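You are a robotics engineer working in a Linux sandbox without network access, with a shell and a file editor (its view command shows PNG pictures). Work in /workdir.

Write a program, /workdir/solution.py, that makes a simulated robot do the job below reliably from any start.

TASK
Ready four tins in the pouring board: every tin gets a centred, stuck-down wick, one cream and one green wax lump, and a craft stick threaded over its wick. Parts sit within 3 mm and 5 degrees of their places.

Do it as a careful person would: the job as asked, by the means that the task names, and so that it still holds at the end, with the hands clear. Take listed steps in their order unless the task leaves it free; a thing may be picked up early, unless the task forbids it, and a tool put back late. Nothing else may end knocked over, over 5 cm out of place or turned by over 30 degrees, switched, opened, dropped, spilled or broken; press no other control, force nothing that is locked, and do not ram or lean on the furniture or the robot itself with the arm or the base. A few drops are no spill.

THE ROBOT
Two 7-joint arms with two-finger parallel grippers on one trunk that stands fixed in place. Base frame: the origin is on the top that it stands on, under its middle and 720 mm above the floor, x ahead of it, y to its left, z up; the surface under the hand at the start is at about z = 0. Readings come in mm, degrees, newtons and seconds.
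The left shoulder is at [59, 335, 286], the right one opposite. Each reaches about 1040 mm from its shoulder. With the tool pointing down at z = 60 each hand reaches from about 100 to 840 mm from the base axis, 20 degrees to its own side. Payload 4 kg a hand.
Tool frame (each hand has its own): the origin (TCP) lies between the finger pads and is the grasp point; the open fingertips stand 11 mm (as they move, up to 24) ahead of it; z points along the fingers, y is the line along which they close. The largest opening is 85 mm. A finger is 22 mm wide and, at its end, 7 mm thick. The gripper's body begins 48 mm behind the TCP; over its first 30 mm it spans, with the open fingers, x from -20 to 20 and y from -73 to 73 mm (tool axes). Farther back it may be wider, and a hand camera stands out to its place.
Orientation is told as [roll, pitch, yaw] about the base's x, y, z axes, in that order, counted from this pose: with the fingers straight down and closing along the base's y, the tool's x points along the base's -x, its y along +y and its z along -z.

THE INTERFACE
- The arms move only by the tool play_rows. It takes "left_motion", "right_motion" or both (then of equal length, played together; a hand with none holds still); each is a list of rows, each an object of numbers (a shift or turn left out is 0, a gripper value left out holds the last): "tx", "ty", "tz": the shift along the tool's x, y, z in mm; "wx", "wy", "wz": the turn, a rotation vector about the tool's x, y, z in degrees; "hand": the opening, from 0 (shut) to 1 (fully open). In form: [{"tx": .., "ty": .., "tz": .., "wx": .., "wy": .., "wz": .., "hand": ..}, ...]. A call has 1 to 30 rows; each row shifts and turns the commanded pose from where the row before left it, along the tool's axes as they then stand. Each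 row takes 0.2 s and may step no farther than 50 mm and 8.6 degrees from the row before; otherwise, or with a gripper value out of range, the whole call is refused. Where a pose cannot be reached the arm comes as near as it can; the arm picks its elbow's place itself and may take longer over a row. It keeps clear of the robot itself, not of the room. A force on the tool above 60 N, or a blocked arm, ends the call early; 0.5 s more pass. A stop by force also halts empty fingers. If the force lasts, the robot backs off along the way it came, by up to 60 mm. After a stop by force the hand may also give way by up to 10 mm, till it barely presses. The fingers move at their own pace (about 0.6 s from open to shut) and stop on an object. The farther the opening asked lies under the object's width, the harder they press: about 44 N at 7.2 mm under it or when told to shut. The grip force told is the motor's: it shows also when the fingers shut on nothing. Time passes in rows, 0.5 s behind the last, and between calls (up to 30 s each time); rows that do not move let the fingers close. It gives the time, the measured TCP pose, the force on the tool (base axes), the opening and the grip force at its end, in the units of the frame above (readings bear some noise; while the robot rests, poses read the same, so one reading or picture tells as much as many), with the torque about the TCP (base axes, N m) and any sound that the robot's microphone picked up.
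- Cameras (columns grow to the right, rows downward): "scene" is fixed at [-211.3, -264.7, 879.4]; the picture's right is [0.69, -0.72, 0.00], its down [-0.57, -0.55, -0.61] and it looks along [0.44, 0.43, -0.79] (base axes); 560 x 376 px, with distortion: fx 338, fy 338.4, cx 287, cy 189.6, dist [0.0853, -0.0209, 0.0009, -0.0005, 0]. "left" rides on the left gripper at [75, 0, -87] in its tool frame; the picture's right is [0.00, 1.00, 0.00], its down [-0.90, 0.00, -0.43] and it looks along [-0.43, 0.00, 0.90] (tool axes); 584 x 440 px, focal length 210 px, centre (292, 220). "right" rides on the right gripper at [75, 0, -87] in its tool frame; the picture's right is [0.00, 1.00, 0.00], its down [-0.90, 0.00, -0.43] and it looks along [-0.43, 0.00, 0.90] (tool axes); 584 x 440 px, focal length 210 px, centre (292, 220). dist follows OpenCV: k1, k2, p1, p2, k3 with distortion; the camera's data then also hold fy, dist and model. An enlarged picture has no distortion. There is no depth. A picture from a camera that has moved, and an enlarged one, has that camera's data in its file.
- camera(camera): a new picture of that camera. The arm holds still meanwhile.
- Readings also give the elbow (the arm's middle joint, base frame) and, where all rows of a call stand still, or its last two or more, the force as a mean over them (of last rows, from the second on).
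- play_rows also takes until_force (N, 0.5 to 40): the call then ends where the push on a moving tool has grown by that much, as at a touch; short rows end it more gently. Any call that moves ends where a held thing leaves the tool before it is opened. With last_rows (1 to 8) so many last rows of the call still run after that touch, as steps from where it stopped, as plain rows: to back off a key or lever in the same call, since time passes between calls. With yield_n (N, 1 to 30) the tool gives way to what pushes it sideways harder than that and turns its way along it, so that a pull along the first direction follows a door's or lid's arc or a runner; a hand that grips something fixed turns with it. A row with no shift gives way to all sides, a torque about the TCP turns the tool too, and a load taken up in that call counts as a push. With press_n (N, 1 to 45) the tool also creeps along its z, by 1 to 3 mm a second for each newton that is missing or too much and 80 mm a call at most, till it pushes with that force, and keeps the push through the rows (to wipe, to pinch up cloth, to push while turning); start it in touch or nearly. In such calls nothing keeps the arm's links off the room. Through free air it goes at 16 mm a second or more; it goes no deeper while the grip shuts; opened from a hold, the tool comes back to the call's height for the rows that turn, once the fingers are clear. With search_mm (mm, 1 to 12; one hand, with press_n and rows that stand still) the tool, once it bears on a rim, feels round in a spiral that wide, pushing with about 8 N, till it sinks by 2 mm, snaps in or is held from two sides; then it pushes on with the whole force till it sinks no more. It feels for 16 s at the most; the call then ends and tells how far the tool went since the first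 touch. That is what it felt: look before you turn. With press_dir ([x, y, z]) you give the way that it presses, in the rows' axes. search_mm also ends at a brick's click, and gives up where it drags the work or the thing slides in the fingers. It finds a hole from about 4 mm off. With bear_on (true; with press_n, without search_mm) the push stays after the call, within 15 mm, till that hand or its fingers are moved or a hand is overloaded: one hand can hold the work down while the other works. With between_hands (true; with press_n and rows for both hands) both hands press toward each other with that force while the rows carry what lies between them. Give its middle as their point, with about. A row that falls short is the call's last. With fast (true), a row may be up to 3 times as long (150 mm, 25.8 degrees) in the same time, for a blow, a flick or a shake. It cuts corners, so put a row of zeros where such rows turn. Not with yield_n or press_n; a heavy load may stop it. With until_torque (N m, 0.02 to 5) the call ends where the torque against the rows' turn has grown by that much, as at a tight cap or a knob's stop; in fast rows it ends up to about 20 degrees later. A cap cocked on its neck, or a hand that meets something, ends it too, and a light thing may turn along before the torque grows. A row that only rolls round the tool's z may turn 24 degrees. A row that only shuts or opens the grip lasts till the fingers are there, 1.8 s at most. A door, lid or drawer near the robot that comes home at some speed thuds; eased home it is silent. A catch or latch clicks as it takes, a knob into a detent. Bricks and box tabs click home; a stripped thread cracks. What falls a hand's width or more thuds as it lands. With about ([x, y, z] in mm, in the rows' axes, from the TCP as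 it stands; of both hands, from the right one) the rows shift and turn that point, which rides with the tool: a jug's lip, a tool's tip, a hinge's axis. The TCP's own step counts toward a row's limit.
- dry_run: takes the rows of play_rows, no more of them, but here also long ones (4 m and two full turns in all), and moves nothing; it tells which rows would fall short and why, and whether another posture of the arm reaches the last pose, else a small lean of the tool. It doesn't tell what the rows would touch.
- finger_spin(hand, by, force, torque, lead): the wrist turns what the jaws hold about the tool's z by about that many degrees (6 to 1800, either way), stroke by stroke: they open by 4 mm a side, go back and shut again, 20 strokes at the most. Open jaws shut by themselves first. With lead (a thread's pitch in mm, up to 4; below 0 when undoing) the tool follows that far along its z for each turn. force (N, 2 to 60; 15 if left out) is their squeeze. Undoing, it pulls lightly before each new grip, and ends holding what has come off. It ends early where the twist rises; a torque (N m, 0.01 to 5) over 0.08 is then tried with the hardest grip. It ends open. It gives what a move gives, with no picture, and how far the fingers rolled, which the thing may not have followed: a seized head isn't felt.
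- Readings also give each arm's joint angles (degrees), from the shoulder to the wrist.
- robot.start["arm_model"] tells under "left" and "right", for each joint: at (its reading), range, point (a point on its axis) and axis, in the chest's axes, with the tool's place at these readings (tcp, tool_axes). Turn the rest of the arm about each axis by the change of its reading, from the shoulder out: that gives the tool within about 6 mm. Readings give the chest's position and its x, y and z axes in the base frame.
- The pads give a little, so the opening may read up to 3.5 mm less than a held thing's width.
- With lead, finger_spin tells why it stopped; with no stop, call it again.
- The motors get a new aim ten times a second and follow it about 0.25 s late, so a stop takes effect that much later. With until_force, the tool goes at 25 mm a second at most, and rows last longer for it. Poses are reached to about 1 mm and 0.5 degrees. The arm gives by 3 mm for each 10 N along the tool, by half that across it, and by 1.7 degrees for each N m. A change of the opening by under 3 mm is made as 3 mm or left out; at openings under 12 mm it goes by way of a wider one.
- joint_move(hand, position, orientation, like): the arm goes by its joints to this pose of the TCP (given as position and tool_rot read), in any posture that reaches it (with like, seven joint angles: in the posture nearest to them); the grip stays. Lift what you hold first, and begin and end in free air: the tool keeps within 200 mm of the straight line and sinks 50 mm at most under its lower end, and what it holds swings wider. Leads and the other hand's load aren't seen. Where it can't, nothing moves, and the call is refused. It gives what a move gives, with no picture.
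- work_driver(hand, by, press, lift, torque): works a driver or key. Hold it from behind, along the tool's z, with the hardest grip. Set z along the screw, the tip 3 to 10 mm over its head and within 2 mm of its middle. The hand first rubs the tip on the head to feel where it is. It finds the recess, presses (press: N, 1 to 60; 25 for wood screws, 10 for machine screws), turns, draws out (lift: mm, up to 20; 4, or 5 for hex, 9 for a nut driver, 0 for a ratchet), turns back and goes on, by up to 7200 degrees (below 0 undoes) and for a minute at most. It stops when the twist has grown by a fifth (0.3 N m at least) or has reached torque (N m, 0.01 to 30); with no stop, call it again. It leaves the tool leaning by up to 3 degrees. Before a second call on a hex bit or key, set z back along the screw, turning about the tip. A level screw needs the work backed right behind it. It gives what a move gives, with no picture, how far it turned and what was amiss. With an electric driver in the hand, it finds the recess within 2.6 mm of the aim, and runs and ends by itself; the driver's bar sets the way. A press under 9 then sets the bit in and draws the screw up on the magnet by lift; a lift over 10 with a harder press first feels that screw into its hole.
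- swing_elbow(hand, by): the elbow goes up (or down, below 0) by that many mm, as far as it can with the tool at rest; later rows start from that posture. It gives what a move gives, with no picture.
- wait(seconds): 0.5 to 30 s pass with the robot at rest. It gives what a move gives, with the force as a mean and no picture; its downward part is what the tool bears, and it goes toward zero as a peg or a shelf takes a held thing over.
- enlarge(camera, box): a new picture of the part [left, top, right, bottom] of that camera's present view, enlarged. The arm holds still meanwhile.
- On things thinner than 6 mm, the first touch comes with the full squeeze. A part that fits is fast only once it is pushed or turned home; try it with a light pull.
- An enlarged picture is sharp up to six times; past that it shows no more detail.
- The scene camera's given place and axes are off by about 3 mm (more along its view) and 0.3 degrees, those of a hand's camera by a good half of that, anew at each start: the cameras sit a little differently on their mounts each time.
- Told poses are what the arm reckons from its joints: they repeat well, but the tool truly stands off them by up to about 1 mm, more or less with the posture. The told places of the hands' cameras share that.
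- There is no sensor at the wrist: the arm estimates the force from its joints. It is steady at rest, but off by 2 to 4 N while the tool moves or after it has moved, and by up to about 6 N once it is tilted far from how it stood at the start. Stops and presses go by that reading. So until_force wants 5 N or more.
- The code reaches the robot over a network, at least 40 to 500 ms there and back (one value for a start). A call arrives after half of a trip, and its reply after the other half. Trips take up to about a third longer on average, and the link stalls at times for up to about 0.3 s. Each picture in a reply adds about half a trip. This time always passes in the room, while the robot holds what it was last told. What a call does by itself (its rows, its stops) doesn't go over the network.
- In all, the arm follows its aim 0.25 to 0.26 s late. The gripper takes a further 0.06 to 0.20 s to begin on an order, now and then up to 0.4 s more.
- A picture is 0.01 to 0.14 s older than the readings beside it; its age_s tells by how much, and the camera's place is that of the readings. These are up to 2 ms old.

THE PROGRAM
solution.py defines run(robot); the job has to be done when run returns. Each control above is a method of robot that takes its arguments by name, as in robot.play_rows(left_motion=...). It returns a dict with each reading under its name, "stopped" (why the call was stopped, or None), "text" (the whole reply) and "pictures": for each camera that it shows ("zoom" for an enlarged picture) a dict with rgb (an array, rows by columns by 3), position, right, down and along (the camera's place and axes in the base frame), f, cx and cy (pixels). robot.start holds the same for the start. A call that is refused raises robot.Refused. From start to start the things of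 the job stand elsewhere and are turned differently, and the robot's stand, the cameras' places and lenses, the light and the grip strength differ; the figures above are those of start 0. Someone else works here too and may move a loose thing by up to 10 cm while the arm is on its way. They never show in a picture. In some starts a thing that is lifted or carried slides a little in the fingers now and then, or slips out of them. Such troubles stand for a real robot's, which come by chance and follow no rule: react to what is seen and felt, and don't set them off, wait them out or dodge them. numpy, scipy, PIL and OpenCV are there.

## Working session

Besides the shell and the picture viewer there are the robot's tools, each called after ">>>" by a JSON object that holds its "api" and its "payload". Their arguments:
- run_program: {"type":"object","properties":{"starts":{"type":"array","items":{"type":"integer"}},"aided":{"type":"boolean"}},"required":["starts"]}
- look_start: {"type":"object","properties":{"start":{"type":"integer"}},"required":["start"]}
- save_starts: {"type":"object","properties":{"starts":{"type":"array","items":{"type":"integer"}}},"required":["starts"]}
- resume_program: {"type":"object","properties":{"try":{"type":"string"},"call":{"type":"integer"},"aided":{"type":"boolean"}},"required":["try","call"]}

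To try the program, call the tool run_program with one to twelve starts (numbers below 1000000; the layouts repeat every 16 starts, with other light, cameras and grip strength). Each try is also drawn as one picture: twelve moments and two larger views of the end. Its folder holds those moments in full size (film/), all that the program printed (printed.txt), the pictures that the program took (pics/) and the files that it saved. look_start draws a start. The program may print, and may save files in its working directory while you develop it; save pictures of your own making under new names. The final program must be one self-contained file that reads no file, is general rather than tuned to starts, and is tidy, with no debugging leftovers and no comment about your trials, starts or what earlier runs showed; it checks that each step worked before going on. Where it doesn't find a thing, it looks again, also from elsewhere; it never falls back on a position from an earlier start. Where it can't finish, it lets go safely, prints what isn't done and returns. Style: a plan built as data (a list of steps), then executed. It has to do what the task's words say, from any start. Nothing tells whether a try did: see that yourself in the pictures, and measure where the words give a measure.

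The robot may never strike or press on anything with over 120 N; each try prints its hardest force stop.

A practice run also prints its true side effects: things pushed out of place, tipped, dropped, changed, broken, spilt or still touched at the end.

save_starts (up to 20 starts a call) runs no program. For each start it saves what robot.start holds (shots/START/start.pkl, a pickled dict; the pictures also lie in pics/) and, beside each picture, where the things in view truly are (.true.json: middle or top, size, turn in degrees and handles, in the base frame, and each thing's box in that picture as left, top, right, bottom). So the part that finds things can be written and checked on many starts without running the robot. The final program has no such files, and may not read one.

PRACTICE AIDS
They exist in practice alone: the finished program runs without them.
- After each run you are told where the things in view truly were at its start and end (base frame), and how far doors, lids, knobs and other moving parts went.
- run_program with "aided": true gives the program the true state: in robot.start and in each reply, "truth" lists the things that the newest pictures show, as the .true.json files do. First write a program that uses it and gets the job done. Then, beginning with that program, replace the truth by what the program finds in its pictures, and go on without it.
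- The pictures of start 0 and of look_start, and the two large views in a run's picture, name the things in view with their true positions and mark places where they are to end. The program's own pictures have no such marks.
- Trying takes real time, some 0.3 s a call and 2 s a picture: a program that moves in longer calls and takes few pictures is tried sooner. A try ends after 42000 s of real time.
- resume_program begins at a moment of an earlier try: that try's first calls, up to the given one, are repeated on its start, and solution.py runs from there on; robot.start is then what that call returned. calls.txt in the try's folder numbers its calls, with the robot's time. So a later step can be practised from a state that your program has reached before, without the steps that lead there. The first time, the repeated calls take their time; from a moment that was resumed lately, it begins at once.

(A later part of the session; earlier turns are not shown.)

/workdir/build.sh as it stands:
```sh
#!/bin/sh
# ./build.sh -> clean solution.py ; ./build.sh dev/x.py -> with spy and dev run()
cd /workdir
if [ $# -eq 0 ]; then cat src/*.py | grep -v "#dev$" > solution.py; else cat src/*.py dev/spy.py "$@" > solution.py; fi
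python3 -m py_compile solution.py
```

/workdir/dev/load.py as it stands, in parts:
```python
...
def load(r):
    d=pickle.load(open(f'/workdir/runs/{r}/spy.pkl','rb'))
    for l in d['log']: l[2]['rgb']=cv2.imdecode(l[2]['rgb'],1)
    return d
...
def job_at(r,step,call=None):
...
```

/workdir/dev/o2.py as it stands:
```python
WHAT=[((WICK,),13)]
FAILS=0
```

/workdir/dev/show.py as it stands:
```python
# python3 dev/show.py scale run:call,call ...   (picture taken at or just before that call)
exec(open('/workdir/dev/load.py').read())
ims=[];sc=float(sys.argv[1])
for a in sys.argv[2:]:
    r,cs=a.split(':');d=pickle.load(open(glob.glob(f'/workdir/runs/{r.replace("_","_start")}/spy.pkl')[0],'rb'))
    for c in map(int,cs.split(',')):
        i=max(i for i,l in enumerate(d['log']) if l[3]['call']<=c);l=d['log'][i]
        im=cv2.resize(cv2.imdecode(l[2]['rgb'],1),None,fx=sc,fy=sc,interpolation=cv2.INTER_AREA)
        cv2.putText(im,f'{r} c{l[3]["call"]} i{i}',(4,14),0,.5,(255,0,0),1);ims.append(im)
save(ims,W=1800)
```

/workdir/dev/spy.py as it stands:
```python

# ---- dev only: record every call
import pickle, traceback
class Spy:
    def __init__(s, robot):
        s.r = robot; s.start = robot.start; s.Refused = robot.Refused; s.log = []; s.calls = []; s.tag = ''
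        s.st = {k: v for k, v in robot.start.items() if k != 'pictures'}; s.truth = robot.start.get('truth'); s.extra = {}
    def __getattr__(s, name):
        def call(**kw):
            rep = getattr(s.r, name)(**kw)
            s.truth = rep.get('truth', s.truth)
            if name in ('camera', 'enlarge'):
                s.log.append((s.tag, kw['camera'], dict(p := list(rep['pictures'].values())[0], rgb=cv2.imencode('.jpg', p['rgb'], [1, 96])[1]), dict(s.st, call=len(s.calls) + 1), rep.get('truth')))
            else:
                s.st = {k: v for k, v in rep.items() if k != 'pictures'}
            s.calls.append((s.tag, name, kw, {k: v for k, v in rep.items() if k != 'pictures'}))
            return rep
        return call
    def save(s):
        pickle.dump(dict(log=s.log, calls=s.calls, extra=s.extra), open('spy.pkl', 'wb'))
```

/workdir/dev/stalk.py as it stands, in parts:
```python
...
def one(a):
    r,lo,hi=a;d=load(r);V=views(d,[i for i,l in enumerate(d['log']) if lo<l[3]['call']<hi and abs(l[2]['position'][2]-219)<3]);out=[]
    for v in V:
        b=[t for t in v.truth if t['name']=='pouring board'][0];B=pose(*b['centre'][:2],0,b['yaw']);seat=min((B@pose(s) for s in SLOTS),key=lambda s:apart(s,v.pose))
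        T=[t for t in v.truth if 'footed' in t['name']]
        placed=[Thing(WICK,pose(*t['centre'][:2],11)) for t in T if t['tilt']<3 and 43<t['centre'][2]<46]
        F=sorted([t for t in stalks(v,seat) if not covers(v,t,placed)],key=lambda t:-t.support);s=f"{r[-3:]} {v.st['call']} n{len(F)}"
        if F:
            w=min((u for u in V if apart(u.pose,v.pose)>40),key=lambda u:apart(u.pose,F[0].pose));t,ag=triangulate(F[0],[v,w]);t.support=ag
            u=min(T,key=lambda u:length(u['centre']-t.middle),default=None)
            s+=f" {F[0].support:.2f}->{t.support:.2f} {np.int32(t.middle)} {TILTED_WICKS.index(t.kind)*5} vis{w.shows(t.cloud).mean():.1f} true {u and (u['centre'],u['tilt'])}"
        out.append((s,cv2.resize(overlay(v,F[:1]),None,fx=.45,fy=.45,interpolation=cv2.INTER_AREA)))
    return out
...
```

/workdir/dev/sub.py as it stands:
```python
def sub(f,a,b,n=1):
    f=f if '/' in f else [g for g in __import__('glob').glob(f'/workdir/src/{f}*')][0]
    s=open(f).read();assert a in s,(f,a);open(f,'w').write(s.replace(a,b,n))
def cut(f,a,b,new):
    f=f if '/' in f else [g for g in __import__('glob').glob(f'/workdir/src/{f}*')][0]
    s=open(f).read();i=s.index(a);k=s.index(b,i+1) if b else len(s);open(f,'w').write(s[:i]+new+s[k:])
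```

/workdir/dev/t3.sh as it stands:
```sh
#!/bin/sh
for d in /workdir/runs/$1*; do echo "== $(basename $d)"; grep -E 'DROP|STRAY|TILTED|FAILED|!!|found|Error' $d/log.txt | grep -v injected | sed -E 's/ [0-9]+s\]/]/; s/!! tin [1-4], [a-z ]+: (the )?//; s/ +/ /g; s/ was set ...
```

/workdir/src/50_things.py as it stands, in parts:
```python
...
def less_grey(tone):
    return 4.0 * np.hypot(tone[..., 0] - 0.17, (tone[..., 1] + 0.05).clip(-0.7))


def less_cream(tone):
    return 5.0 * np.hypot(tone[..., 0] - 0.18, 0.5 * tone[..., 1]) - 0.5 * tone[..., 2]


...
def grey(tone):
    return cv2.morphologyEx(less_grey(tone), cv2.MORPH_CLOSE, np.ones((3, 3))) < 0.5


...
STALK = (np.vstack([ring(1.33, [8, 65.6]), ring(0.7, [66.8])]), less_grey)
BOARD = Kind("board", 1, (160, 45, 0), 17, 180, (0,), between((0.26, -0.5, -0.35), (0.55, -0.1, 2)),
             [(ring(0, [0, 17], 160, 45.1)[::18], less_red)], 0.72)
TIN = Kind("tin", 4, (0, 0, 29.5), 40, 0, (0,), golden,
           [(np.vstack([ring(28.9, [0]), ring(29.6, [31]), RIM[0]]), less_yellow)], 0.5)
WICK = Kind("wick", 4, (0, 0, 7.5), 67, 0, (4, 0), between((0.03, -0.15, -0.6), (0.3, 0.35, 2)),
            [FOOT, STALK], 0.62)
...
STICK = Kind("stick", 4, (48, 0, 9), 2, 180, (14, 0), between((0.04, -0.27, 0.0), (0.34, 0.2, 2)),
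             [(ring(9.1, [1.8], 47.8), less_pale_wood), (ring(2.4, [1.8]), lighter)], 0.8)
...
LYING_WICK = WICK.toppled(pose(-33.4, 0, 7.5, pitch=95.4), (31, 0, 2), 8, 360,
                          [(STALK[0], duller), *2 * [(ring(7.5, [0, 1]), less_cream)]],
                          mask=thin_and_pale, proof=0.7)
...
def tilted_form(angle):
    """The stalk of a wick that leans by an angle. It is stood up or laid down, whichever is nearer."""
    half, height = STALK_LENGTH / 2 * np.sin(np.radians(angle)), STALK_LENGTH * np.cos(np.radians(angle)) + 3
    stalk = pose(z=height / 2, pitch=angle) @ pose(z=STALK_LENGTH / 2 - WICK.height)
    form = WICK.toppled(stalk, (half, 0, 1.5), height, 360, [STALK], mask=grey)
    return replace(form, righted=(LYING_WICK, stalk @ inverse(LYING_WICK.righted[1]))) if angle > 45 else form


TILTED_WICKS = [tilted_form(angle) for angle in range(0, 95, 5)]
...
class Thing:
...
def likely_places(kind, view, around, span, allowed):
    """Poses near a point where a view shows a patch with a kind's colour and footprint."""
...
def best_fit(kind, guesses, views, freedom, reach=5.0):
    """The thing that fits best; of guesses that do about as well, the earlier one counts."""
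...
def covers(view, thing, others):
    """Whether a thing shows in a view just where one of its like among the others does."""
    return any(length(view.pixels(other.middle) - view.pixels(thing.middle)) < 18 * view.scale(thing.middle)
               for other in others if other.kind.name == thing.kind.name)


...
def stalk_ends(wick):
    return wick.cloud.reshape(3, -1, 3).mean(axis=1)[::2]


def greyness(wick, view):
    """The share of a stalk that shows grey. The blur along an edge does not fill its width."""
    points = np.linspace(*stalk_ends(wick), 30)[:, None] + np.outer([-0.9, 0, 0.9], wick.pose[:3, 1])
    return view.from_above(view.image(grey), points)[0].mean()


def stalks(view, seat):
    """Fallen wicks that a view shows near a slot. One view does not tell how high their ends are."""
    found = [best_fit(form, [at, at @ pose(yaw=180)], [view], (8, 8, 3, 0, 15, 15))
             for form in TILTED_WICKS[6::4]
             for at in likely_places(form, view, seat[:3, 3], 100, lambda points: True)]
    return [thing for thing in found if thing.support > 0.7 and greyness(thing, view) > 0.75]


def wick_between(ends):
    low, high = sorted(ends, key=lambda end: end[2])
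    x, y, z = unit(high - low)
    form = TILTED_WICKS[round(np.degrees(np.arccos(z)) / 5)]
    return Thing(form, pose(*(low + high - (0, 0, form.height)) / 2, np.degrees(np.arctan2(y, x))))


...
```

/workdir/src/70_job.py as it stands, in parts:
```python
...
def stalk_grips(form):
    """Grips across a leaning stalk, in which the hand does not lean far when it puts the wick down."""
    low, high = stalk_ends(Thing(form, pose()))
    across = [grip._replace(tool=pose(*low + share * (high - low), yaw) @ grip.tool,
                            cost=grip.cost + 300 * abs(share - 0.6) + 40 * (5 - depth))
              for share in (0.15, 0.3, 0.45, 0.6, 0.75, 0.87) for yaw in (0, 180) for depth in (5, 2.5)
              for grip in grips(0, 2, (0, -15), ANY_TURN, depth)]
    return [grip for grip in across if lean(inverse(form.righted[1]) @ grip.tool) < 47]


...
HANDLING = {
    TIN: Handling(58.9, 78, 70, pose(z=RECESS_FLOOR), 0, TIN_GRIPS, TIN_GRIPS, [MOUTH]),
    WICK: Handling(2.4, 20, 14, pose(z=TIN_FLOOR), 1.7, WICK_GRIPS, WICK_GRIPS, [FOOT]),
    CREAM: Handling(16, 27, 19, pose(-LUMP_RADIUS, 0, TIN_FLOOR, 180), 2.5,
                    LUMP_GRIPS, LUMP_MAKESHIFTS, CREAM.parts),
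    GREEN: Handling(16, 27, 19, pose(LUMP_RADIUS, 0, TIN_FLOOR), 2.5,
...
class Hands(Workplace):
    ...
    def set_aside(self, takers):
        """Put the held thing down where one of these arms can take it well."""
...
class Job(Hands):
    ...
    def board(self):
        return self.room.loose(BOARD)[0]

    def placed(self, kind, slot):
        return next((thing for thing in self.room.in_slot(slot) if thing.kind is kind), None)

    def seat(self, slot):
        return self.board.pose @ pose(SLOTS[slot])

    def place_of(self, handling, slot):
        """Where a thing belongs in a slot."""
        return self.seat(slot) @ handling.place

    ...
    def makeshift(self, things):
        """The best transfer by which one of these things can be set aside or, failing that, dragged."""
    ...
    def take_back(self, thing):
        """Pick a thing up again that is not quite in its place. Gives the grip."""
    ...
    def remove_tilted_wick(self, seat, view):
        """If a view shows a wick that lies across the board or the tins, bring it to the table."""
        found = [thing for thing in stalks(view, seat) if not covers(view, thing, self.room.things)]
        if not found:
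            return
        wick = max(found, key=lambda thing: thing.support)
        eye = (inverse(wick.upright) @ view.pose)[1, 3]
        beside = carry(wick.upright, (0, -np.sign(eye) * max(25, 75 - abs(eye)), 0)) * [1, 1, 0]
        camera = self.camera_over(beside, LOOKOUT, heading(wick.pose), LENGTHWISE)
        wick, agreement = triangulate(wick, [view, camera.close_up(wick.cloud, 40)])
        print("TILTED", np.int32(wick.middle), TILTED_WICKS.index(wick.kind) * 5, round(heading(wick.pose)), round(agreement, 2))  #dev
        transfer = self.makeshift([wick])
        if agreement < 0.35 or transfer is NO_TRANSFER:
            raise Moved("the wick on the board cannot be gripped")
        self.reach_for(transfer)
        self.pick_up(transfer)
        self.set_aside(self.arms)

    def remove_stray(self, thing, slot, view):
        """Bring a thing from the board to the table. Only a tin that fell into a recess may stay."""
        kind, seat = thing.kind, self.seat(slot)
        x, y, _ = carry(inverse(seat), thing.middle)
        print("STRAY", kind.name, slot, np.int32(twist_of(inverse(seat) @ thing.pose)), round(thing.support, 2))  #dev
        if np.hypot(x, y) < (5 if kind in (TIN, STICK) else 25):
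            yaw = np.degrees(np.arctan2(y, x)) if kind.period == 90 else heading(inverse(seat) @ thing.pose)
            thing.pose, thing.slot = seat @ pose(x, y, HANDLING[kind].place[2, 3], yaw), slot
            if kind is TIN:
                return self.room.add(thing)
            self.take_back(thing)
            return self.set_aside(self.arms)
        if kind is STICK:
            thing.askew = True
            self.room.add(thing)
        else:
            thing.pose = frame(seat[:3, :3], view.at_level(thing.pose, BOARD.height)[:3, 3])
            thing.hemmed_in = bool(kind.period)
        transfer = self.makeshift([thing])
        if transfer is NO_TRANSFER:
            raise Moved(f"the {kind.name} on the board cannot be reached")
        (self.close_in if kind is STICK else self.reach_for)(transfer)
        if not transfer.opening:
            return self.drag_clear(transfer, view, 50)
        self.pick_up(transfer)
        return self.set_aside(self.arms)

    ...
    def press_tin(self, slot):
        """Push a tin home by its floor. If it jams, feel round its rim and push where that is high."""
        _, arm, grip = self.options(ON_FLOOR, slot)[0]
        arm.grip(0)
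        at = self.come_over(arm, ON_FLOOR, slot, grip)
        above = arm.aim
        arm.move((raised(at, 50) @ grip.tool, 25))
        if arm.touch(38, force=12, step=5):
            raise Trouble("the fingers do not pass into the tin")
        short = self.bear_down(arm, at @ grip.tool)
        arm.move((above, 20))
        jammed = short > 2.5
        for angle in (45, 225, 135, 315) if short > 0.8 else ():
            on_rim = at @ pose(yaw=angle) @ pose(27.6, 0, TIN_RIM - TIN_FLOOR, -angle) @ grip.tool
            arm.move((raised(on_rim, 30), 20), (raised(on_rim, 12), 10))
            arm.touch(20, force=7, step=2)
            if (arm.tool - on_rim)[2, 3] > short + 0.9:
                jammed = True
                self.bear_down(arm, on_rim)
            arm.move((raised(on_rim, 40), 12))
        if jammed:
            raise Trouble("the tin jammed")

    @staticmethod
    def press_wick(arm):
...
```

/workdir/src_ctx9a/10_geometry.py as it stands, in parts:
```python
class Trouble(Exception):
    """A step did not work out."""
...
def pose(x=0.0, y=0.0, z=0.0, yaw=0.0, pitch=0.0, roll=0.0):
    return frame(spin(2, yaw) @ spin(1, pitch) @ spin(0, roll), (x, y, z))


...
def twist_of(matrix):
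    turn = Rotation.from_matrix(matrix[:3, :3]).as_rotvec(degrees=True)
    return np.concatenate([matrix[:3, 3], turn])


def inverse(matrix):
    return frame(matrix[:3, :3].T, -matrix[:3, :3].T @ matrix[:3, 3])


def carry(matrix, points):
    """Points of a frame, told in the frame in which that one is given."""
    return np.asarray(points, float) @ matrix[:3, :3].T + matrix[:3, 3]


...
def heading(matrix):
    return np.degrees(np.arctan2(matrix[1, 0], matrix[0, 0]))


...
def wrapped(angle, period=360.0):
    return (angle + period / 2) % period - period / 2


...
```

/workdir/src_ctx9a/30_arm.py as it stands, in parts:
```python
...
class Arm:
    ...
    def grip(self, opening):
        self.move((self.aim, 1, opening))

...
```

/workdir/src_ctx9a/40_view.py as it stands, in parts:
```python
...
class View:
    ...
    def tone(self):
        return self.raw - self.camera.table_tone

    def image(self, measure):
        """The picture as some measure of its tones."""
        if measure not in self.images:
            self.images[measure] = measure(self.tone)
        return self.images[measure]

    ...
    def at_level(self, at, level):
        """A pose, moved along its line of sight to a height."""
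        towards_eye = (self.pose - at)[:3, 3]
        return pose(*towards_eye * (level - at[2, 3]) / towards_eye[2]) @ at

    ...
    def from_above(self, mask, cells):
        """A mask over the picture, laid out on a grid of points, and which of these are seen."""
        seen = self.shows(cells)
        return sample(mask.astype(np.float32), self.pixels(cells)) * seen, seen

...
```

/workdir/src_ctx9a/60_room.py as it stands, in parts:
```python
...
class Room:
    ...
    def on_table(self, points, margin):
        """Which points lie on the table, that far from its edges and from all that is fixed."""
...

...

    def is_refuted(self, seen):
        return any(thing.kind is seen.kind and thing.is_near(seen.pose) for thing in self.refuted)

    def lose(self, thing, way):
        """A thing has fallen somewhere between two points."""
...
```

View /workdir/pics/m.png

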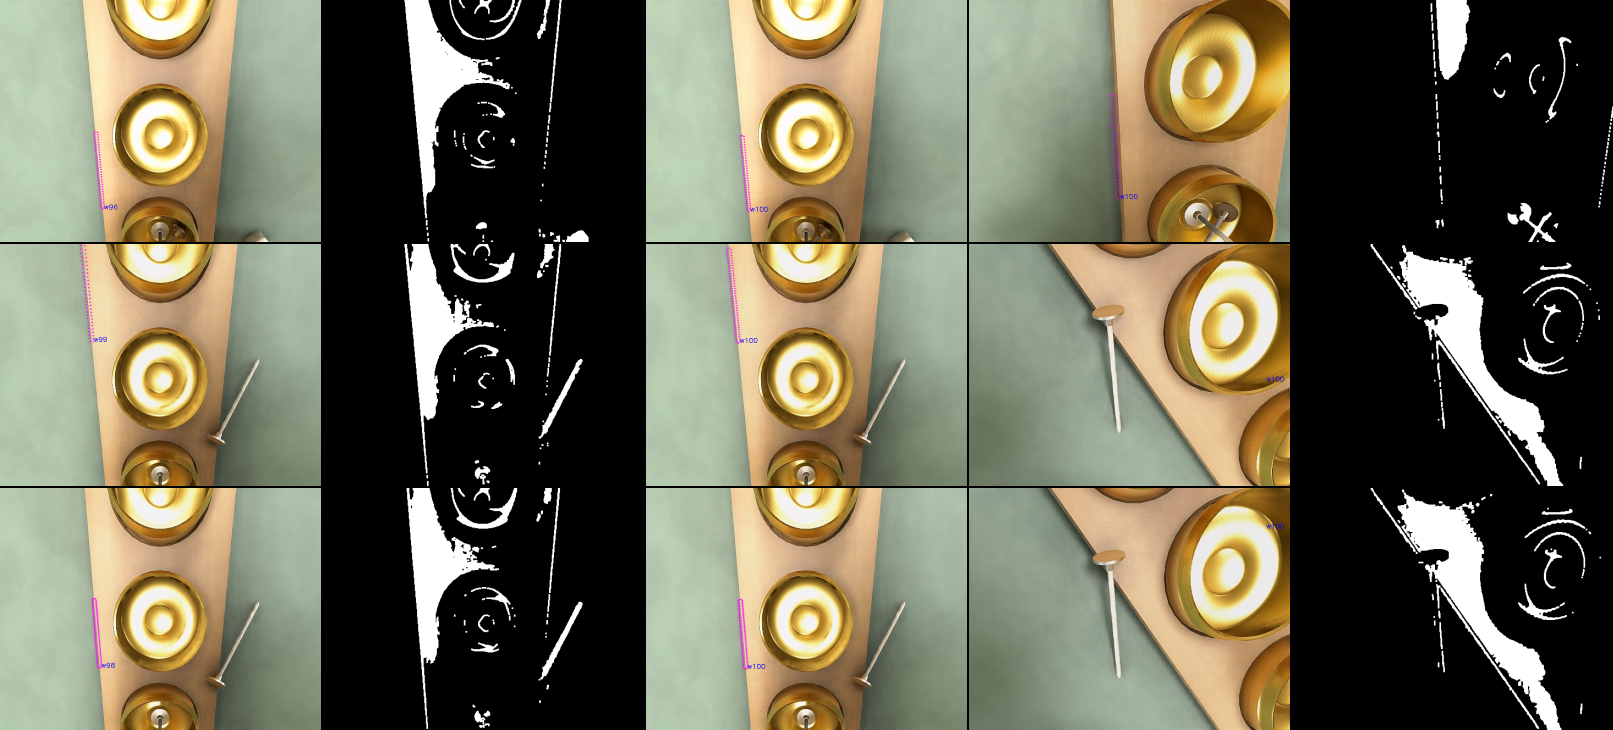

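```bash
cd /workdir && python3 - <<'E'
exec(open('dev/sub.py').read())
sub('50','''def less_cream(tone):''','''def tinted(tone):
    return 4.0 * np.hypot(tone[..., 0] - 0.17, (tone[..., 1] + 0.05).clip(-0.7, 0))


def less_cream(tone):''')
sub('50','cv2.morphologyEx(less_grey(tone), cv2.MORPH_CLOSE','cv2.morphologyEx(tinted(tone), cv2.MORPH_CLOSE')
sub('50','height, 360, [STALK], mask=grey)','height, 360, [(STALK[0], tinted)], mask=grey)')
cut('50','def greyness(wick, view):','def stalks(','''def greyness(wick, view):
    """How much more of a stalk shows grey than of what is beside it."""
    across = np.outer([-3.5, -0.9, 0, 0.9, 3.5], wick.pose[:3, 1])
    shown, _ = view.from_above(view.image(grey), np.linspace(*stalk_ends(wick), 30)[:, None] + across)
    return max(0.0, shown[:, 1:-1].mean() - shown[:, [0, -1]].mean())


''')
sub('50','greyness(thing, view) > 0.75]','greyness(thing, view) > 0.65]')
sub('70','''        wick = max(found, key=lambda thing: thing.support)
''','''        wick = max(found, key=partial(greyness, view=view))
''')
sub('70','''        if jammed:
            raise Trouble("the tin jammed")
''','''        if jammed:
            raise Trouble("the tin jammed")
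        self.placed(TIN, slot).pose = self.place_of(HANDLING[TIN], slot)
''')
sub('60','''    def is_refuted(self, seen):
        return any(''','''    def is_refuted(self, seen):
        if seen.kind is LYING_WICK and not self.on_table(seen.cloud, 15).any():  # the table's pale edge
            return True
        return any(''')
E
sed -i 's/key=lambda t:-t.support);s=/key=lambda t:-greyness(t,v));s=/' dev/stalk3.py dev/stalk.py;  python3 dev/stalk.py 2>&1 | grep -v n0 | tail | cut -c1-150; python3 dev/stalk3.py '05[89]' 2>&1 | tail -34 | cut -c1-150
```

```text
229 283 n1 0.78->0.00 [601 500  28] 40 vis0.0 true ([555.0, 447.0, 45.0], 0)
229 285 n1 0.82->0.78 [468 438  34] 30 vis1.0 true ([468.0, 440.0, 33.0], 28)
233 259 n10 0.83->0.75 [284 355  35] 60 vis1.0 true ([286.0, 358.0, 35.0], 121)
233 261 n11 0.87->0.67 [284 356  36] 60 vis0.8 true ([286.0, 358.0, 35.0], 121)
233 263 n2 0.98->0.58 [358 267  -3] 80 vis0.7 true ([286.0, 358.0, 35.0], 121)
233 265 n1 0.97->0.65 [358 203  -3] 70 vis1.0 true ([286.0, 358.0, 35.0], 121)
225 449 n4 0.94->0.00 [313 327  30] 40 vis0.0 true ([359.0, 240.0, 44.0], 0)
225 252 n2 0.94->0.67 [445 200  40] 40 vis1.0 true ([442.0, 202.0, 40.0], 46)
225 254 n3 0.89->0.77 [453 197  42] 15 vis1.0 true ([442.0, 202.0, 40.0], 46)
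225 258 n1 0.98->0.55 [370 289   0] 85 vis1.0 true ([442.0, 202.0, 40.0], 46)
225 201 n2 0.91->0.91 g0.85 0.99 [ 2.1 -0.3  0.2] 85 true 95
226 222 n4 0.97->0.85 g0.96 0.96 [-2.5  0.  -1. ] 70 true 111
226 230 n5 0.97->0.91 g0.96 0.98 [-2.1  0.1 -0.5] 70 true 111
226 238 n4 0.92->0.85 g0.95 0.98 [-2.4  0.1 -0.8] 70 true 111
228 323 n3 0.84->0.46 g0.51 0.74 [1.3 1.  2.9] 55 true 52
233 343 n3 0.88->0.14 g0.15 0.79 [-0.8 -0.1  6.1] 0 true 0
237 328 n1 0.82->0.80 g0.86 0.89 [ 16.2 -51.  -22.9] 40 true 0
247 258 n3 0.94->0.79 g0.76 0.99 [-2.5  3.6  2.1] 85 true 95
247 316 n7 0.89->0.46 g0.66 0.94 [1.8 4.7 1.6] 85 true 95
226 213 n4 0.97->0.96 g0.98 1.00 [-1.3 -0.5 -2.1] 70 true 111
228 320 n4 0.79->0.52 g0.74 0.90 [-6.1 20.6 -1.8] 45 true 0
228 328 n3 0.87->0.46 g0.68 0.83 [-6.  22.8 -0.4] 45 true 0
228 336 n5 0.91->0.70 g0.71 0.90 [-6.6 18.6 -3.7] 45 true 0
230 237 n1 0.82->0.53 g0.78 0.38 [0.2 0.1 5.8] 0 true 0
232 307 n3 0.72->0.00 g0.82 0.00 [  6.3 -33.5  28.4] 10 true 95
232 473 n2 0.87->0.44 g0.59 0.90 [-4.4  0.4  1.1] 85 true 95
232 477 n5 0.92->0.92 g0.97 0.95 [ 2.2  0.  -0.8] 85 true 95
233 480 n11 0.85->0.91 g0.92 1.00 [-1.3 -0.1  2.1] 60 true 120
233 484 n6 0.76->0.75 g0.73 0.99 [-2.  -1.5  1. ] 60 true 120
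233 492 n11 0.89->0.94 g1.00 1.00 [-1.9 -1.4  0.6] 60 true 120
```

```bash
cd /workdir && python3 - <<'E'
exec(open('dev/sub.py').read())
cut('50','def greyness(wick, view):','def wick_between(','''def greyness(wick, view):
    """The share of a stalk that shows grey."""
    across = np.outer([-0.9, 0, 0.9], wick.pose[:3, 1])
    return view.from_above(view.image(grey), np.linspace(*stalk_ends(wick), 30)[:, None] + across)[0].mean()


def stalks(view, around, board):
    """Fallen wicks that a view shows near the board. One view does not tell how high their ends are."""
    def along_an_edge(thing):
        ends = [view.at_level(pose(*end), BOARD.height)[:3, 3] for end in stalk_ends(thing)]
        beyond = np.abs(carry(inverse(board.pose), ends))[:, :2] - BOARD.footprint[:2]
        return (np.abs(beyond) < 4).all(axis=0).any()

    found = [best_fit(form, [at, at @ pose(yaw=180)], [view], (8, 8, 3, 0, 15, 15))
             for form in TILTED_WICKS[6::4] for at in likely_places(form, view, around, 100, lambda _: True)]
    return [thing for thing in found
            if thing.support > 0.7 and greyness(thing, view) > 0.75 and not along_an_edge(thing)]


''')
sub('70','''        wick = max(found, key=partial(greyness, view=view))
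''','''        wick = max(found, key=lambda thing: thing.support * greyness(thing, view))
''')
sub('70','''        found = [thing for thing in stalks(view, seat) if not covers(view, thing, self.room.things)]''','''        found = [thing for thing in stalks(view, seat[:3, 3], self.board)
                 if not covers(view, thing, self.room.things)]''')
E
sed -i 's/key=lambda t:-greyness(t,v));s=/key=lambda t:-t.support*greyness(t,v));s=/; s/stalks(v,seat)/stalks(v,seat[:3,3],Thing(BOARD,B))/' dev/stalk3.py dev/stalk.py; sed -i 's/\]\[:3\]:/][:9]:/' dev/stalk3.py; python3 dev/stalk.py 2>&1 | grep -v n0 | tail | cut -c1-150; python3 dev/stalk3.py '059' 2>&1 | tail -34 | cut -c1-150
```

```text
247 211 n5 0.95->0.00 [434 166  32] 60 vis0.0 true ([437.0, 167.0, 18.0], 100)
229 283 n1 0.78->0.00 [601 500  28] 40 vis0.0 true ([555.0, 447.0, 45.0], 0)
229 285 n1 0.82->0.85 [467 439  32] 30 vis1.0 true ([468.0, 440.0, 33.0], 28)
233 259 n4 0.88->0.77 [284 355  35] 60 vis1.0 true ([286.0, 358.0, 35.0], 121)
233 261 n4 0.87->0.68 [284 356  36] 60 vis0.8 true ([286.0, 358.0, 35.0], 121)
225 449 n4 0.94->0.11 [315 326  27] 50 vis0.3 true ([359.0, 240.0, 44.0], 0)
225 252 n2 0.94->0.78 [445 200  40] 35 vis1.0 true ([442.0, 202.0, 40.0], 46)
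225 254 n3 0.89->0.79 [448 199  42] 30 vis1.0 true ([442.0, 202.0, 40.0], 46)
226 213 n4 0.97->0.96 g1.00 1.00 [-1.3 -0.5 -2.1] 70 true 111
228 320 n4 0.94->0.84 g0.84 0.93 [-6.4 18.8 -3.8] 45 true 0
228 328 n3 0.87->0.48 g0.70 0.85 [-6.1 22.1 -1.1] 45 true 0
228 336 n4 0.91->0.74 g0.79 0.92 [-6.6 18.6 -3.7] 45 true 0
228 385 n4 0.94->0.57 g0.61 0.55 [6.4 8.6 8.3] 50 true 50
228 395 n6 0.98->0.68 g0.69 1.00 [1.8 1.2 1.1] 50 true 50
228 405 n4 0.98->0.60 g0.64 1.00 [1.5 1.2 2.5] 50 true 50
230 237 n1 0.82->0.71 g1.00 1.00 [0.2 0.  1.8] 0 true 0
230 367 n3 0.96->0.00 g1.00 0.00 [-34.4 -54.   -3. ] 15 true 0
230 371 n4 0.98->0.97 g1.00 0.99 [-44.9 -73.9 -34.2] 70 true 0
230 386 n3 0.94->0.00 g1.00 0.00 [-39.5 -64.4 -14.7] 40 true 0
230 390 n4 0.95->0.97 g1.00 1.00 [-44.7 -73.7 -33.9] 70 true 0
232 307 n1 0.72->0.00 g1.00 0.00 [  6.3 -33.5  28.4] 10 true 95
232 473 n2 0.87->0.48 g0.69 0.95 [-3.4  0.3  1. ] 85 true 95
232 477 n5 0.94->0.94 g1.00 1.00 [ 1.6  0.1 -0.7] 85 true 95
233 480 n4 0.89->0.92 g0.95 1.00 [-1.3 -0.2  2.1] 60 true 120
233 484 n1 0.71->0.75 g0.73 0.99 [-2.  -1.5  1.1] 60 true 120
233 492 n4 0.90->0.90 g1.00 1.00 [-1.7 -1.   0.8] 60 true 120
```

View /workdir/pics/m.png

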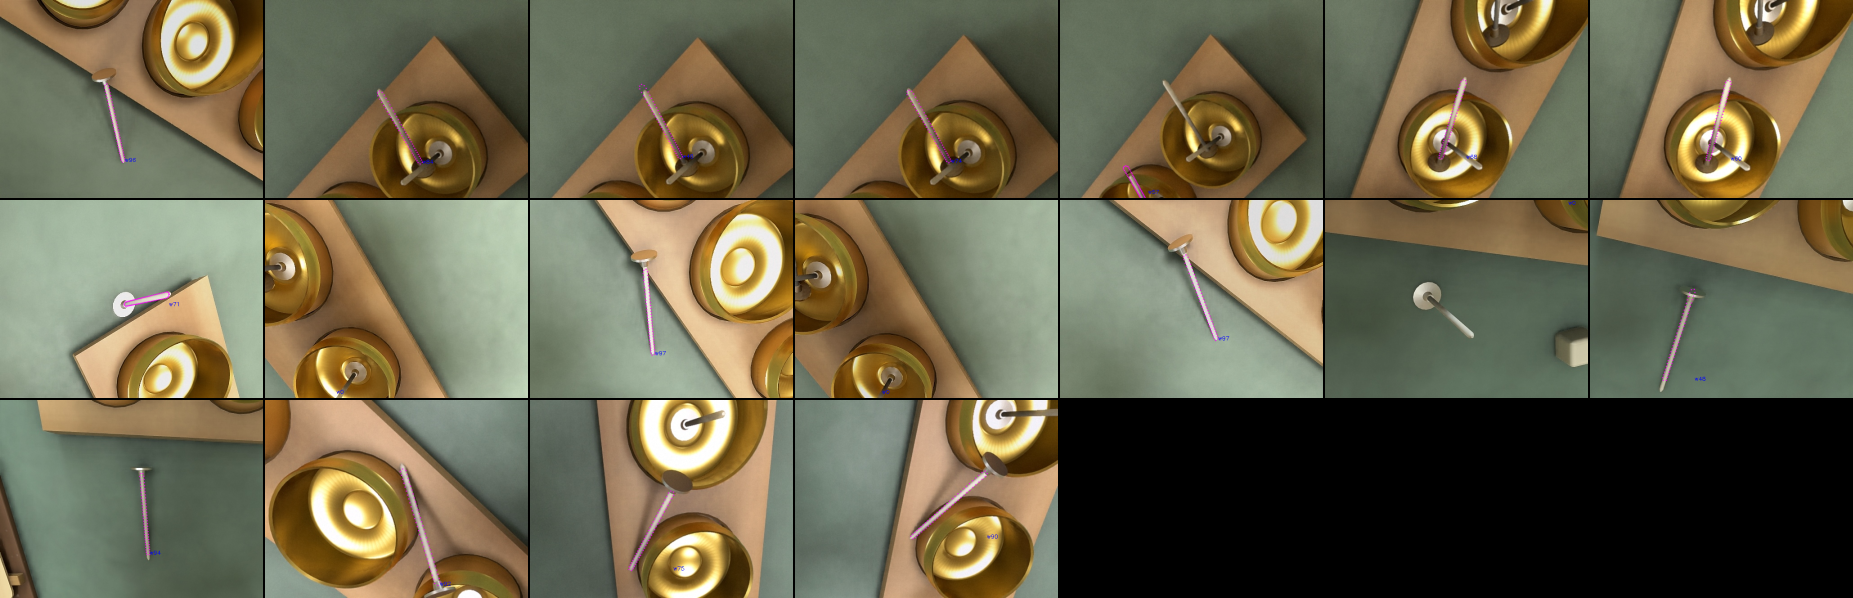

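```bash
cd /workdir && ./build.sh dev/full.py dev/onboard.py dev/o2.py; rm -rf runs/05[2-5]_*/pics runs/058_*/pics; df -h . | tail -1
```

```text
/dev/vda        252G  5.0G   77G   7% /
```

>>> {"api": "run_program", "payload": {"starts": [226,228,230,236], "aided": true}}

```text
start 226: the program ran to its end; ended at 1175 s after 528 calls; force stops 0; side effects: none; picture: runs/060_start226/film.png
truly, at the start (base frame, mm): pouring board middle [271.0, 374.0, 9.0], turned 48.0 degrees; small gold tin middle [433.0, 253.0, 20.0], turned -30.0 degrees; sticky-footed wick middle [260.0, 180.0, 37.0], turned -51.0 degrees; soy wax lump middle [684.0, 699.0, 9.0], turned 23.0 degrees; green wax lump middle [354.0, 330.0, 9.0], turned -104.0 degrees; drilled craft stick middle [390.0, 50.0, 15.0], turned -136.0 degrees; small gold tin middle [584.0, 748.0, 20.0], turned -122.0 degrees; sticky-footed wick middle [224.0, 151.0, 37.0], turned -51.0 degrees; soy wax lump middle [606.0, 453.0, 9.0], turned 139.0 degrees; green wax lump middle [584.0, 581.0, 9.0], turned -132.0 degrees; drilled craft stick middle [355.0, 17.0, 15.0], turned -136.0 degrees; small gold tin middle [412.0, 141.0, 20.0], turned -169.0 degrees; sticky-footed wick middle [188.0, 122.0, 37.0], turned -51.0 degrees; soy wax lump middle [516.0, 461.0, 9.0], turned 77.0 degrees; green wax lump middle [702.0, 358.0, 9.0], turned 99.0 degrees; drilled craft stick middle [321.0, -16.0, 15.0], turned -136.0 degrees
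truly, at the end (base frame, mm): pouring board middle [271.0, 375.0, 9.0], turned 48.0 degrees; small gold tin middle [348.0, 459.0, 28.0], turned 3.0 degrees; sticky-footed wick middle [347.0, 459.0, 45.0], turned -12.0 degrees; soy wax lump middle [684.0, 699.0, 9.0], turned 23.0 degrees; green wax lump middle [354.0, 330.0, 9.0], turned -104.0 degrees; drilled craft stick middle [390.0, 50.0, 15.0], turned -136.0 degrees; small gold tin middle [195.0, 290.0, 28.0], turned 91.0 degrees; sticky-footed wick middle [344.0, 461.0, 74.0], turned -3.0 degrees; soy wax lump middle [606.0, 453.0, 9.0], turned 139.0 degrees; green wax lump middle [584.0, 581.0, 9.0], turned -132.0 degrees; drilled craft stick middle [355.0, 17.0, 15.0], turned -136.0 degrees; small gold tin middle [297.0, 403.0, 28.0], turned -166.0 degrees; sticky-footed wick middle [297.0, 403.0, 45.0], turned -15.0 degrees; soy wax lump middle [516.0, 461.0, 9.0], turned 77.0 degrees; green wax lump middle [702.0, 358.0, 9.0], turned 99.0 degrees; drilled craft stick middle [321.0, -16.0, 15.0], turned -136.0 degrees

start 228: the program ran to its end; ended at 947 s after 549 calls; force stops 0; side effects: none; picture: runs/060_start228/film.png
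truly, at the start (base frame, mm): pouring board middle [268.0, 118.0, 9.0], turned 30.0 degrees; small gold tin middle [127.0, 478.0, 20.0], turned 42.0 degrees; sticky-footed wick middle [240.0, -114.0, 37.0], turned 5.0 degrees; soy wax lump middle [501.0, 192.0, 9.0], turned 107.0 degrees; green wax lump middle [303.0, 642.0, 9.0], turned -104.0 degrees; drilled craft stick middle [469.0, -144.0, 15.0], turned -119.0 degrees; small gold tin middle [461.0, 376.0, 20.0], turned 91.0 degrees; sticky-footed wick middle [244.0, -159.0, 37.0], turned 5.0 degrees; soy wax lump middle [154.0, 672.0, 9.0], turned -15.0 degrees; green wax lump middle [458.0, 446.0, 9.0], turned -68.0 degrees; drilled craft stick middle [445.0, -186.0, 15.0], turned -119.0 degrees; small gold tin middle [271.0, 369.0, 20.0], turned 113.0 degrees; sticky-footed wick middle [247.0, -205.0, 37.0], turned 5.0 degrees; soy wax lump middle [376.0, 551.0, 15.0], turned -92.0 degrees; green wax lump middle [450.0, 311.0, 9.0], turned 58.0 degrees; drilled craft stick middle [422.0, -228.0, 15.0], turned -119.0 degrees
truly, at the end (base frame, mm): pouring board middle [268.0, 118.0, 9.0], turned 30.0 degrees; small gold tin middle [169.0, 62.0, 28.0], turned -34.0 degrees; sticky-footed wick middle [368.0, 173.0, 44.0], turned 47.0 degrees; soy wax lump middle [501.0, 192.0, 9.0], turned 107.0 degrees; green wax lump middle [303.0, 642.0, 9.0], turned -104.0 degrees; drilled craft stick middle [469.0, -144.0, 15.0], turned -119.0 degrees; small gold tin middle [367.0, 174.0, 28.0], turned 16.0 degrees; sticky-footed wick middle [344.0, 216.0, 26.0], turned 49.0 degrees; green wax lump middle [458.0, 446.0, 9.0], turned -68.0 degrees; drilled craft stick middle [445.0, -186.0, 15.0], turned -119.0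 degrees; small gold tin middle [234.0, 99.0, 28.0], turned 144.0 degrees; soy wax lump middle [376.0, 551.0, 15.0], turned -92.0 degrees; green wax lump middle [450.0, 311.0, 9.0], turned 58.0 degrees; drilled craft stick middle [422.0, -228.0, 15.0], turned -119.0 degrees; small gold tin middle [301.0, 137.0, 28.0], turned -161.0 degrees; sticky-footed wick middle [234.0, 99.0, 45.0], turned -79.0 degrees

start 230: the program ran to its end; ended at 1235 s after 686 calls; force stops 0; side effects: none; picture: runs/060_start230/film.png
truly, at the start (base frame, mm): pouring board middle [270.0, 11.0, 9.0], turned -79.0 degrees; small gold tin middle [351.0, 556.0, 20.0], turned -33.0 degrees; soy wax lump middle [160.0, 120.0, 9.0], turned 53.0 degrees; green wax lump middle [168.0, 382.0, 9.0], turned 41.0 degrees; drilled craft stick middle [357.0, -262.0, 15.0], turned -53.0 degrees; small gold tin middle [543.0, -42.0, 20.0], turned -69.0 degrees; sticky-footed wick middle [193.0, -271.0, 37.0], turned 29.0 degrees; soy wax lump middle [441.0, -7.0, 9.0], turned -113.0 degrees; green wax lump middle [249.0, 298.0, 9.0], turned -172.0 degrees; drilled craft stick middle [386.0, -301.0, 15.0], turned -53.0 degrees; small gold tin middle [375.0, 284.0, 20.0], turned 117.0 degrees; sticky-footed wick middle [215.0, -312.0, 37.0], turned 29.0 degrees; soy wax lump middle [488.0, 370.0, 9.0], turned 19.0 degrees; green wax lump middle [286.0, 356.0, 15.0], turned 175.0 degrees; drilled craft stick middle [415.0, -339.0, 15.0], turned -53.0 degrees; small gold tin middle [571.0, 60.0, 20.0], turned 164.0 degrees
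truly, at the end (base frame, mm): pouring board middle [271.0, 10.0, 9.0], turned -79.0 degrees; small gold tin middle [293.0, -102.0, 28.0], turned -52.0 degrees; soy wax lump middle [160.0, 120.0, 9.0], turned 53.0 degrees; green wax lump middle [168.0, 382.0, 9.0], turned 41.0 degrees; drilled craft stick middle [357.0, -262.0, 15.0], turned -53.0 degrees; small gold tin middle [248.0, 122.0, 28.0], turned -57.0 degrees; soy wax lump middle [441.0, -7.0, 9.0], turned -113.0 degrees; green wax lump middle [249.0, 298.0, 9.0], turned -172.0 degrees; drilled craft stick middle [386.0, -301.0, 15.0], turned -53.0 degrees; soy wax lump middle [488.0, 370.0, 9.0], turned 19.0 degrees; green wax lump middle [286.0, 356.0, 15.0], turned 175.0 degrees; drilled craft stick middle [415.0, -339.0, 15.0], turned -53.0 degrees; small gold tin middle [263.0, 48.0, 28.0], turned -170.0 degrees; sticky-footed wick middle [264.0, 48.0, 45.0], turned -35.0 degrees; green wax lump middle [387.0, 480.0, 9.0], turned -177.0 degrees; drilled craft stick middle [443.0, -378.0, 15.0], turned -53.0 degrees

start 236: the program ran to its end; ended at 1076 s after 542 calls; force stops 0; side effects: none; picture: runs/060_start236/film.png
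truly, at the start (base frame, mm): pouring board middle [400.0, 31.0, 9.0], turned -175.0 degrees; small gold tin middle [202.0, 357.0, 20.0], turned -98.0 degrees; sticky-footed wick middle [262.0, -95.0, 37.0], turned -11.0 degrees; soy wax lump middle [459.0, 528.0, 9.0], turned -168.0 degrees; green wax lump middle [409.0, 376.0, 9.0], turned -6.0 degrees; drilled craft stick middle [426.0, -83.0, 15.0], turned -110.0 degrees; small gold tin middle [296.0, 352.0, 20.0], turned 143.0 degrees; sticky-footed wick middle [253.0, -140.0, 37.0], turned -11.0 degrees; soy wax lump middle [264.0, 421.0, 9.0], turned -77.0 degrees; green wax lump middle [428.0, 569.0, 11.0], turned 177.0 degrees; drilled craft stick middle [410.0, -129.0, 15.0], turned -110.0 degrees; small gold tin middle [301.0, 234.0, 20.0], turned -128.0 degrees; sticky-footed wick middle [244.0, -185.0, 37.0], turned -11.0 degrees; green wax lump middle [463.0, 371.0, 9.0], turned -69.0 degrees; drilled craft stick middle [394.0, -174.0, 15.0], turned -110.0 degrees; small gold tin middle [432.0, 196.0, 20.0], turned 159.0 degrees
truly, at the end (base frame, mm): pouring board middle [400.0, 32.0, 9.0], turned -175.0 degrees; small gold tin middle [286.0, 21.0, 28.0], turned -47.0 degrees; soy wax lump middle [459.0, 528.0, 9.0], turned -168.0 degrees; green wax lump middle [409.0, 376.0, 9.0], turned -6.0 degrees; drilled craft stick middle [426.0, -83.0, 15.0], turned -110.0 degrees; small gold tin middle [362.0, 28.0, 28.0], turned 118.0 degrees; soy wax lump middle [264.0, 421.0, 9.0], turned -77.0 degrees; green wax lump middle [428.0, 569.0, 11.0], turned 177.0 degrees; drilled craft stick middle [410.0, -129.0, 15.0], turned -110.0 degrees; small gold tin middle [438.0, 35.0, 28.0], turned 178.0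 degrees; green wax lump middle [463.0, 371.0, 9.0], turned -69.0 degrees; drilled craft stick middle [394.0, -174.0, 15.0], turned -110.0 degrees; small gold tin middle [514.0, 42.0, 28.0], turned 116.0 degrees; sticky-footed wick middle [361.0, 28.0, 45.0], turned 26.0 degrees; soy wax lump middle [451.0, 666.0, 9.0], turned -148.0 degrees; green wax lump middle [364.0, 610.0, 9.0], turned 58.0 degrees
```

```bash
cd /workdir; dev/t3.sh 060 1500 | sed 's/wick on the board cannot be gripped/NG/g'
```

```text
== 060_start226
[36] found [206] DROP wick 0 0.81 [([59,-4,61],44)] [211] TILTED [312 422 54] 45 -137 0.84 [264] DROP wick 1 -0.12 [([-74,-5,74],29)] [317] DROP wick 2 -0.35 [([-150,-4,74],29)] [323] TILTED [310 399 38] 50 -64 0.78 [323] NG [327] TILTED [288 386 26] 20 -115 0.0 [327] NG [333] TILTED [310 399 38] 55 -64 0.68 [333] NG [341] TILTED [310 398 39] 55 -64 0.8 [341] NG [400] found [414] wick NW [418] wick NW [449] found [456] wick NL [461] wick NL [473] fingers missed the wick [478] wick NL [482] wick NW [486] wick NW [512] found [519] wick NL [527] wick NL [527] FAILED tin 3,wick 

== 060_start228
[39] found [198] DROP wick 0 1.06 [([1,-1,44],0)] [200] STRAY wick 0 [ 1 0 17 0 0 150] 0.77 [252] DROP wick 1 -0.31 [([-76,-42,28],147)] [260] TILTED [289 121 23] 20 -157 0.0 [260] NG [308] it slipped out of the fingers [354] found [378] no wick can be reached [412] found [416] wick NW [549] found [549] no wick was found [549] FAILED tin 4,wick 

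== 060_start230
[46] found [222] DROP wick 0 0.39 [([-65,0,34],0)] [274] DROP wick 1 -0.16 [([-87,-7,38],51)] [278] TILTED [238 131 38] 50 115 0.66 [278] NG [288] TILTED [238 131 38] 50 115 0.65 [288] NG [298] TILTED [238 132 39] 50 115 0.66 [298] NG [453] found [473] DROP wick 2 0.58 [([-38,-22,51],0),([-163,-7,38],51)] [477] TILTED [238 133 38] 50 115 0.68 [477] NG [479] STRAY wick 1 [ 37 -21 19 0 0 78] 0.97 [500] TILTED [238 132 37] 50 115 0.75 [500] NG [510] TILTED [235 138 24] 20 110 0.56 [510] NG [538] wick is off its place [686] found [686] no wick was found [686] FAILED tin 4,wick 

== 060_start236
[42] found [103] tin jammed [231] DROP wick 0 -0.02 [([66,39,51],0)] [235] STRAY wick 1 [-10 38 19 0 0 174] 0.72 [288] DROP wick 1 1.18 [([2,1,44],0)] [292] STRAY wick 1 [ 1 0 15 0 0 174] 0.83 [347] DROP wick 2 -0.06 [([-71,-19,44],0)] [351] STRAY wick 1 [ 4 -17 18 0 0 174] 0.78 [355] fingers met something beside the wick [364] STRAY wick 1 [ 4 -17 18 0 0 174] 0.76 [368] fingers met something beside the wick [377] STRAY wick 1 [ 4 -17 18 0 0 174] 0.77 [381] fingers met something beside the wick [542] found [542] no wick was found [542] FAILED tin 4,wick 
```

```bash
cd /workdir && python3 - <<'E'
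exec(open('dev/sub.py').read())
sub('70','''for share in (0.15, 0.3, 0.45, 0.6, 0.75, 0.87) for yaw in (0, 180) for depth in (5, 2.5)''','''for share in (0.15, 0.3, 0.45, 0.6, 0.75, 0.87, 0.94) for yaw in (0, 180) for depth in (5, 2.5)''')
sub('70','''            self.take_back(thing)
            return self.set_aside(self.arms)
        if kind is STICK:
            thing.askew = True''','''            if kind is not WICK:
                self.take_back(thing)
                return self.set_aside(self.arms)
        elif kind is STICK:
            thing.askew = True''')
E
cat > /tmp/t.py <<'E'
exec(open('/workdir/dev/load.py').read())
for r,step,call,w in (('060_start230',10,278,(10,238,131,38,115)),('060_start226',11,323,(10,310,399,38,-64))):
    j=job_at(r,step,call);f=TILTED_WICKS[w[0]];t=j.makeshift([Thing(f,pose(w[1],w[2],w[3]-f.height/2,w[4]))]);print(t.cost,t.grip and twist_of(t.grip.tool))
j=job_at('060_start236',11,351);t=j.makeshift([Thing(WICK,j.seat(1)@pose(4,-17,11))]);print(t.cost,t.approach.turn,twist_of(t.grip.tool))
E
python3 /tmp/t.py 2>&1 | tail; python3 dev/show.py 0.5 060_226:321,412,454,471,517 060_228:254,256,310,312,416 2>&1 | tail -3
```

```text
337.9889871967303 [ 19.74  -0.    58.51   0.   180.     0.  ]
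274.08511685392523 [ 19.74  -0.    58.51   0.   180.     0.  ]
82.64292676048578 105 [  0.     0.    70.98 180.     0.     0.  ]
```

View /workdir/pics/m.png

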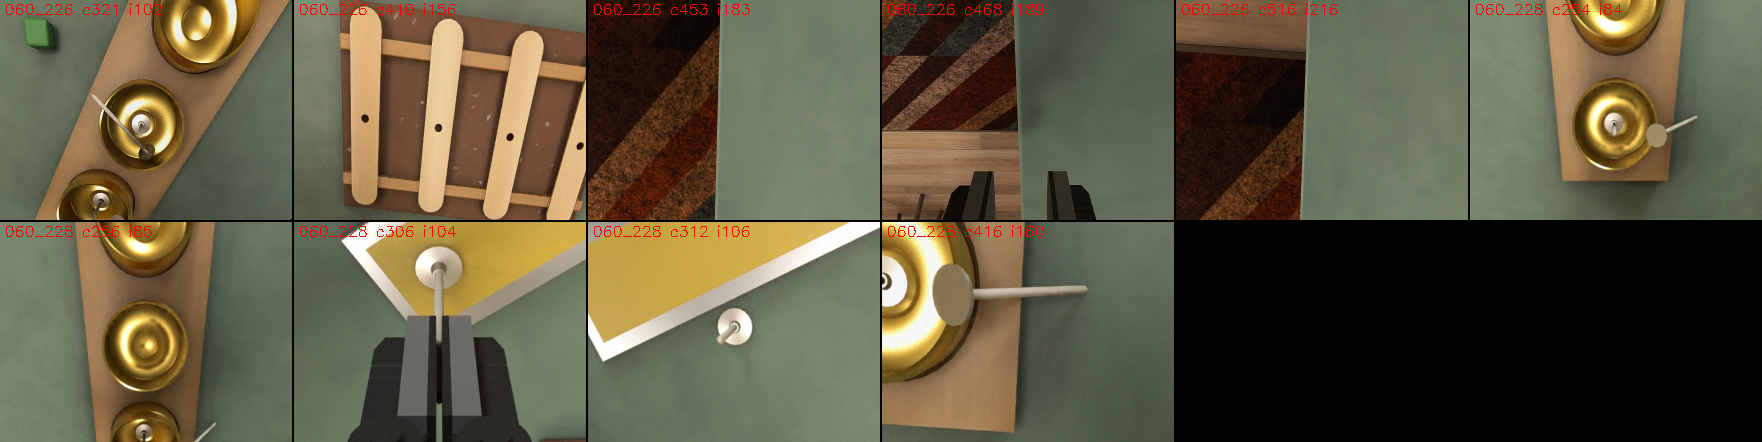

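```bash
cd /workdir && python3 - <<'E'
exec(open('dev/sub.py').read())
sub('60','''        if seen.kind is LYING_WICK and not self.on_table(seen.cloud, 15).any():  # the table's pale edge
            return True
''','''        """Whether something seen was struck off before, or is only the table's pale edge."""
        square = abs(wrapped(heading(inverse(self.table) @ seen.pose), 90)) < 5
        if seen.kind is LYING_WICK and square and not self.on_table(seen.middle, 45):
            return True
''')
E
./build.sh dev/full.py dev/onboard.py dev/o2.py; grep -n "def remove_stray" -A32 src/70_job.py
```

```text
484:    def remove_stray(self, thing, slot, view):
485-        """Bring a thing from the board to the table. Only a tin that fell into a recess may stay."""
486-        kind, seat = thing.kind, self.seat(slot)
487-        x, y, _ = carry(inverse(seat), thing.middle)
488-        print("STRAY", kind.name, slot, np.int32(twist_of(inverse(seat) @ thing.pose)), round(thing.support, 2))  #dev
489-        if np.hypot(x, y) < (5 if kind in (TIN, STICK) else 25):
490-            yaw = np.degrees(np.arctan2(y, x)) if kind.period == 90 else heading(inverse(seat) @ thing.pose)
491-            thing.pose, thing.slot = seat @ pose(x, y, HANDLING[kind].place[2, 3], yaw), slot
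492-            if kind is TIN:
493-                return self.room.add(thing)
494-            if kind is not WICK:
495-                self.take_back(thing)
496-                return self.set_aside(self.arms)
497-        elif kind is STICK:
498-            thing.askew = True
499-            self.room.add(thing)
500-        else:
501-            thing.pose = frame(seat[:3, :3], view.at_level(thing.pose, BOARD.height)[:3, 3])
502-            thing.hemmed_in = bool(kind.period)
503-        transfer = self.makeshift([thing])
504-        if transfer is NO_TRANSFER:
505-            raise Moved(f"the {kind.name} on the board cannot be reached")
506-        (self.close_in if kind is STICK else self.reach_for)(transfer)
507-        if not transfer.opening:
508-            return self.drag_clear(transfer, view, 50)
509-        self.pick_up(transfer)
510-        return self.set_aside(self.arms)
511-
512-    def come_over(self, arm, handling, slot, grip):
513-        """Bring a hand over a place, and measure the board on the way. Gives that place."""
514-        approach = self.way_in(arm, handling, slot, grip)
515-        if approach.posture is not None:
516-            self.look_into(arm, slot, approach.start)
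```

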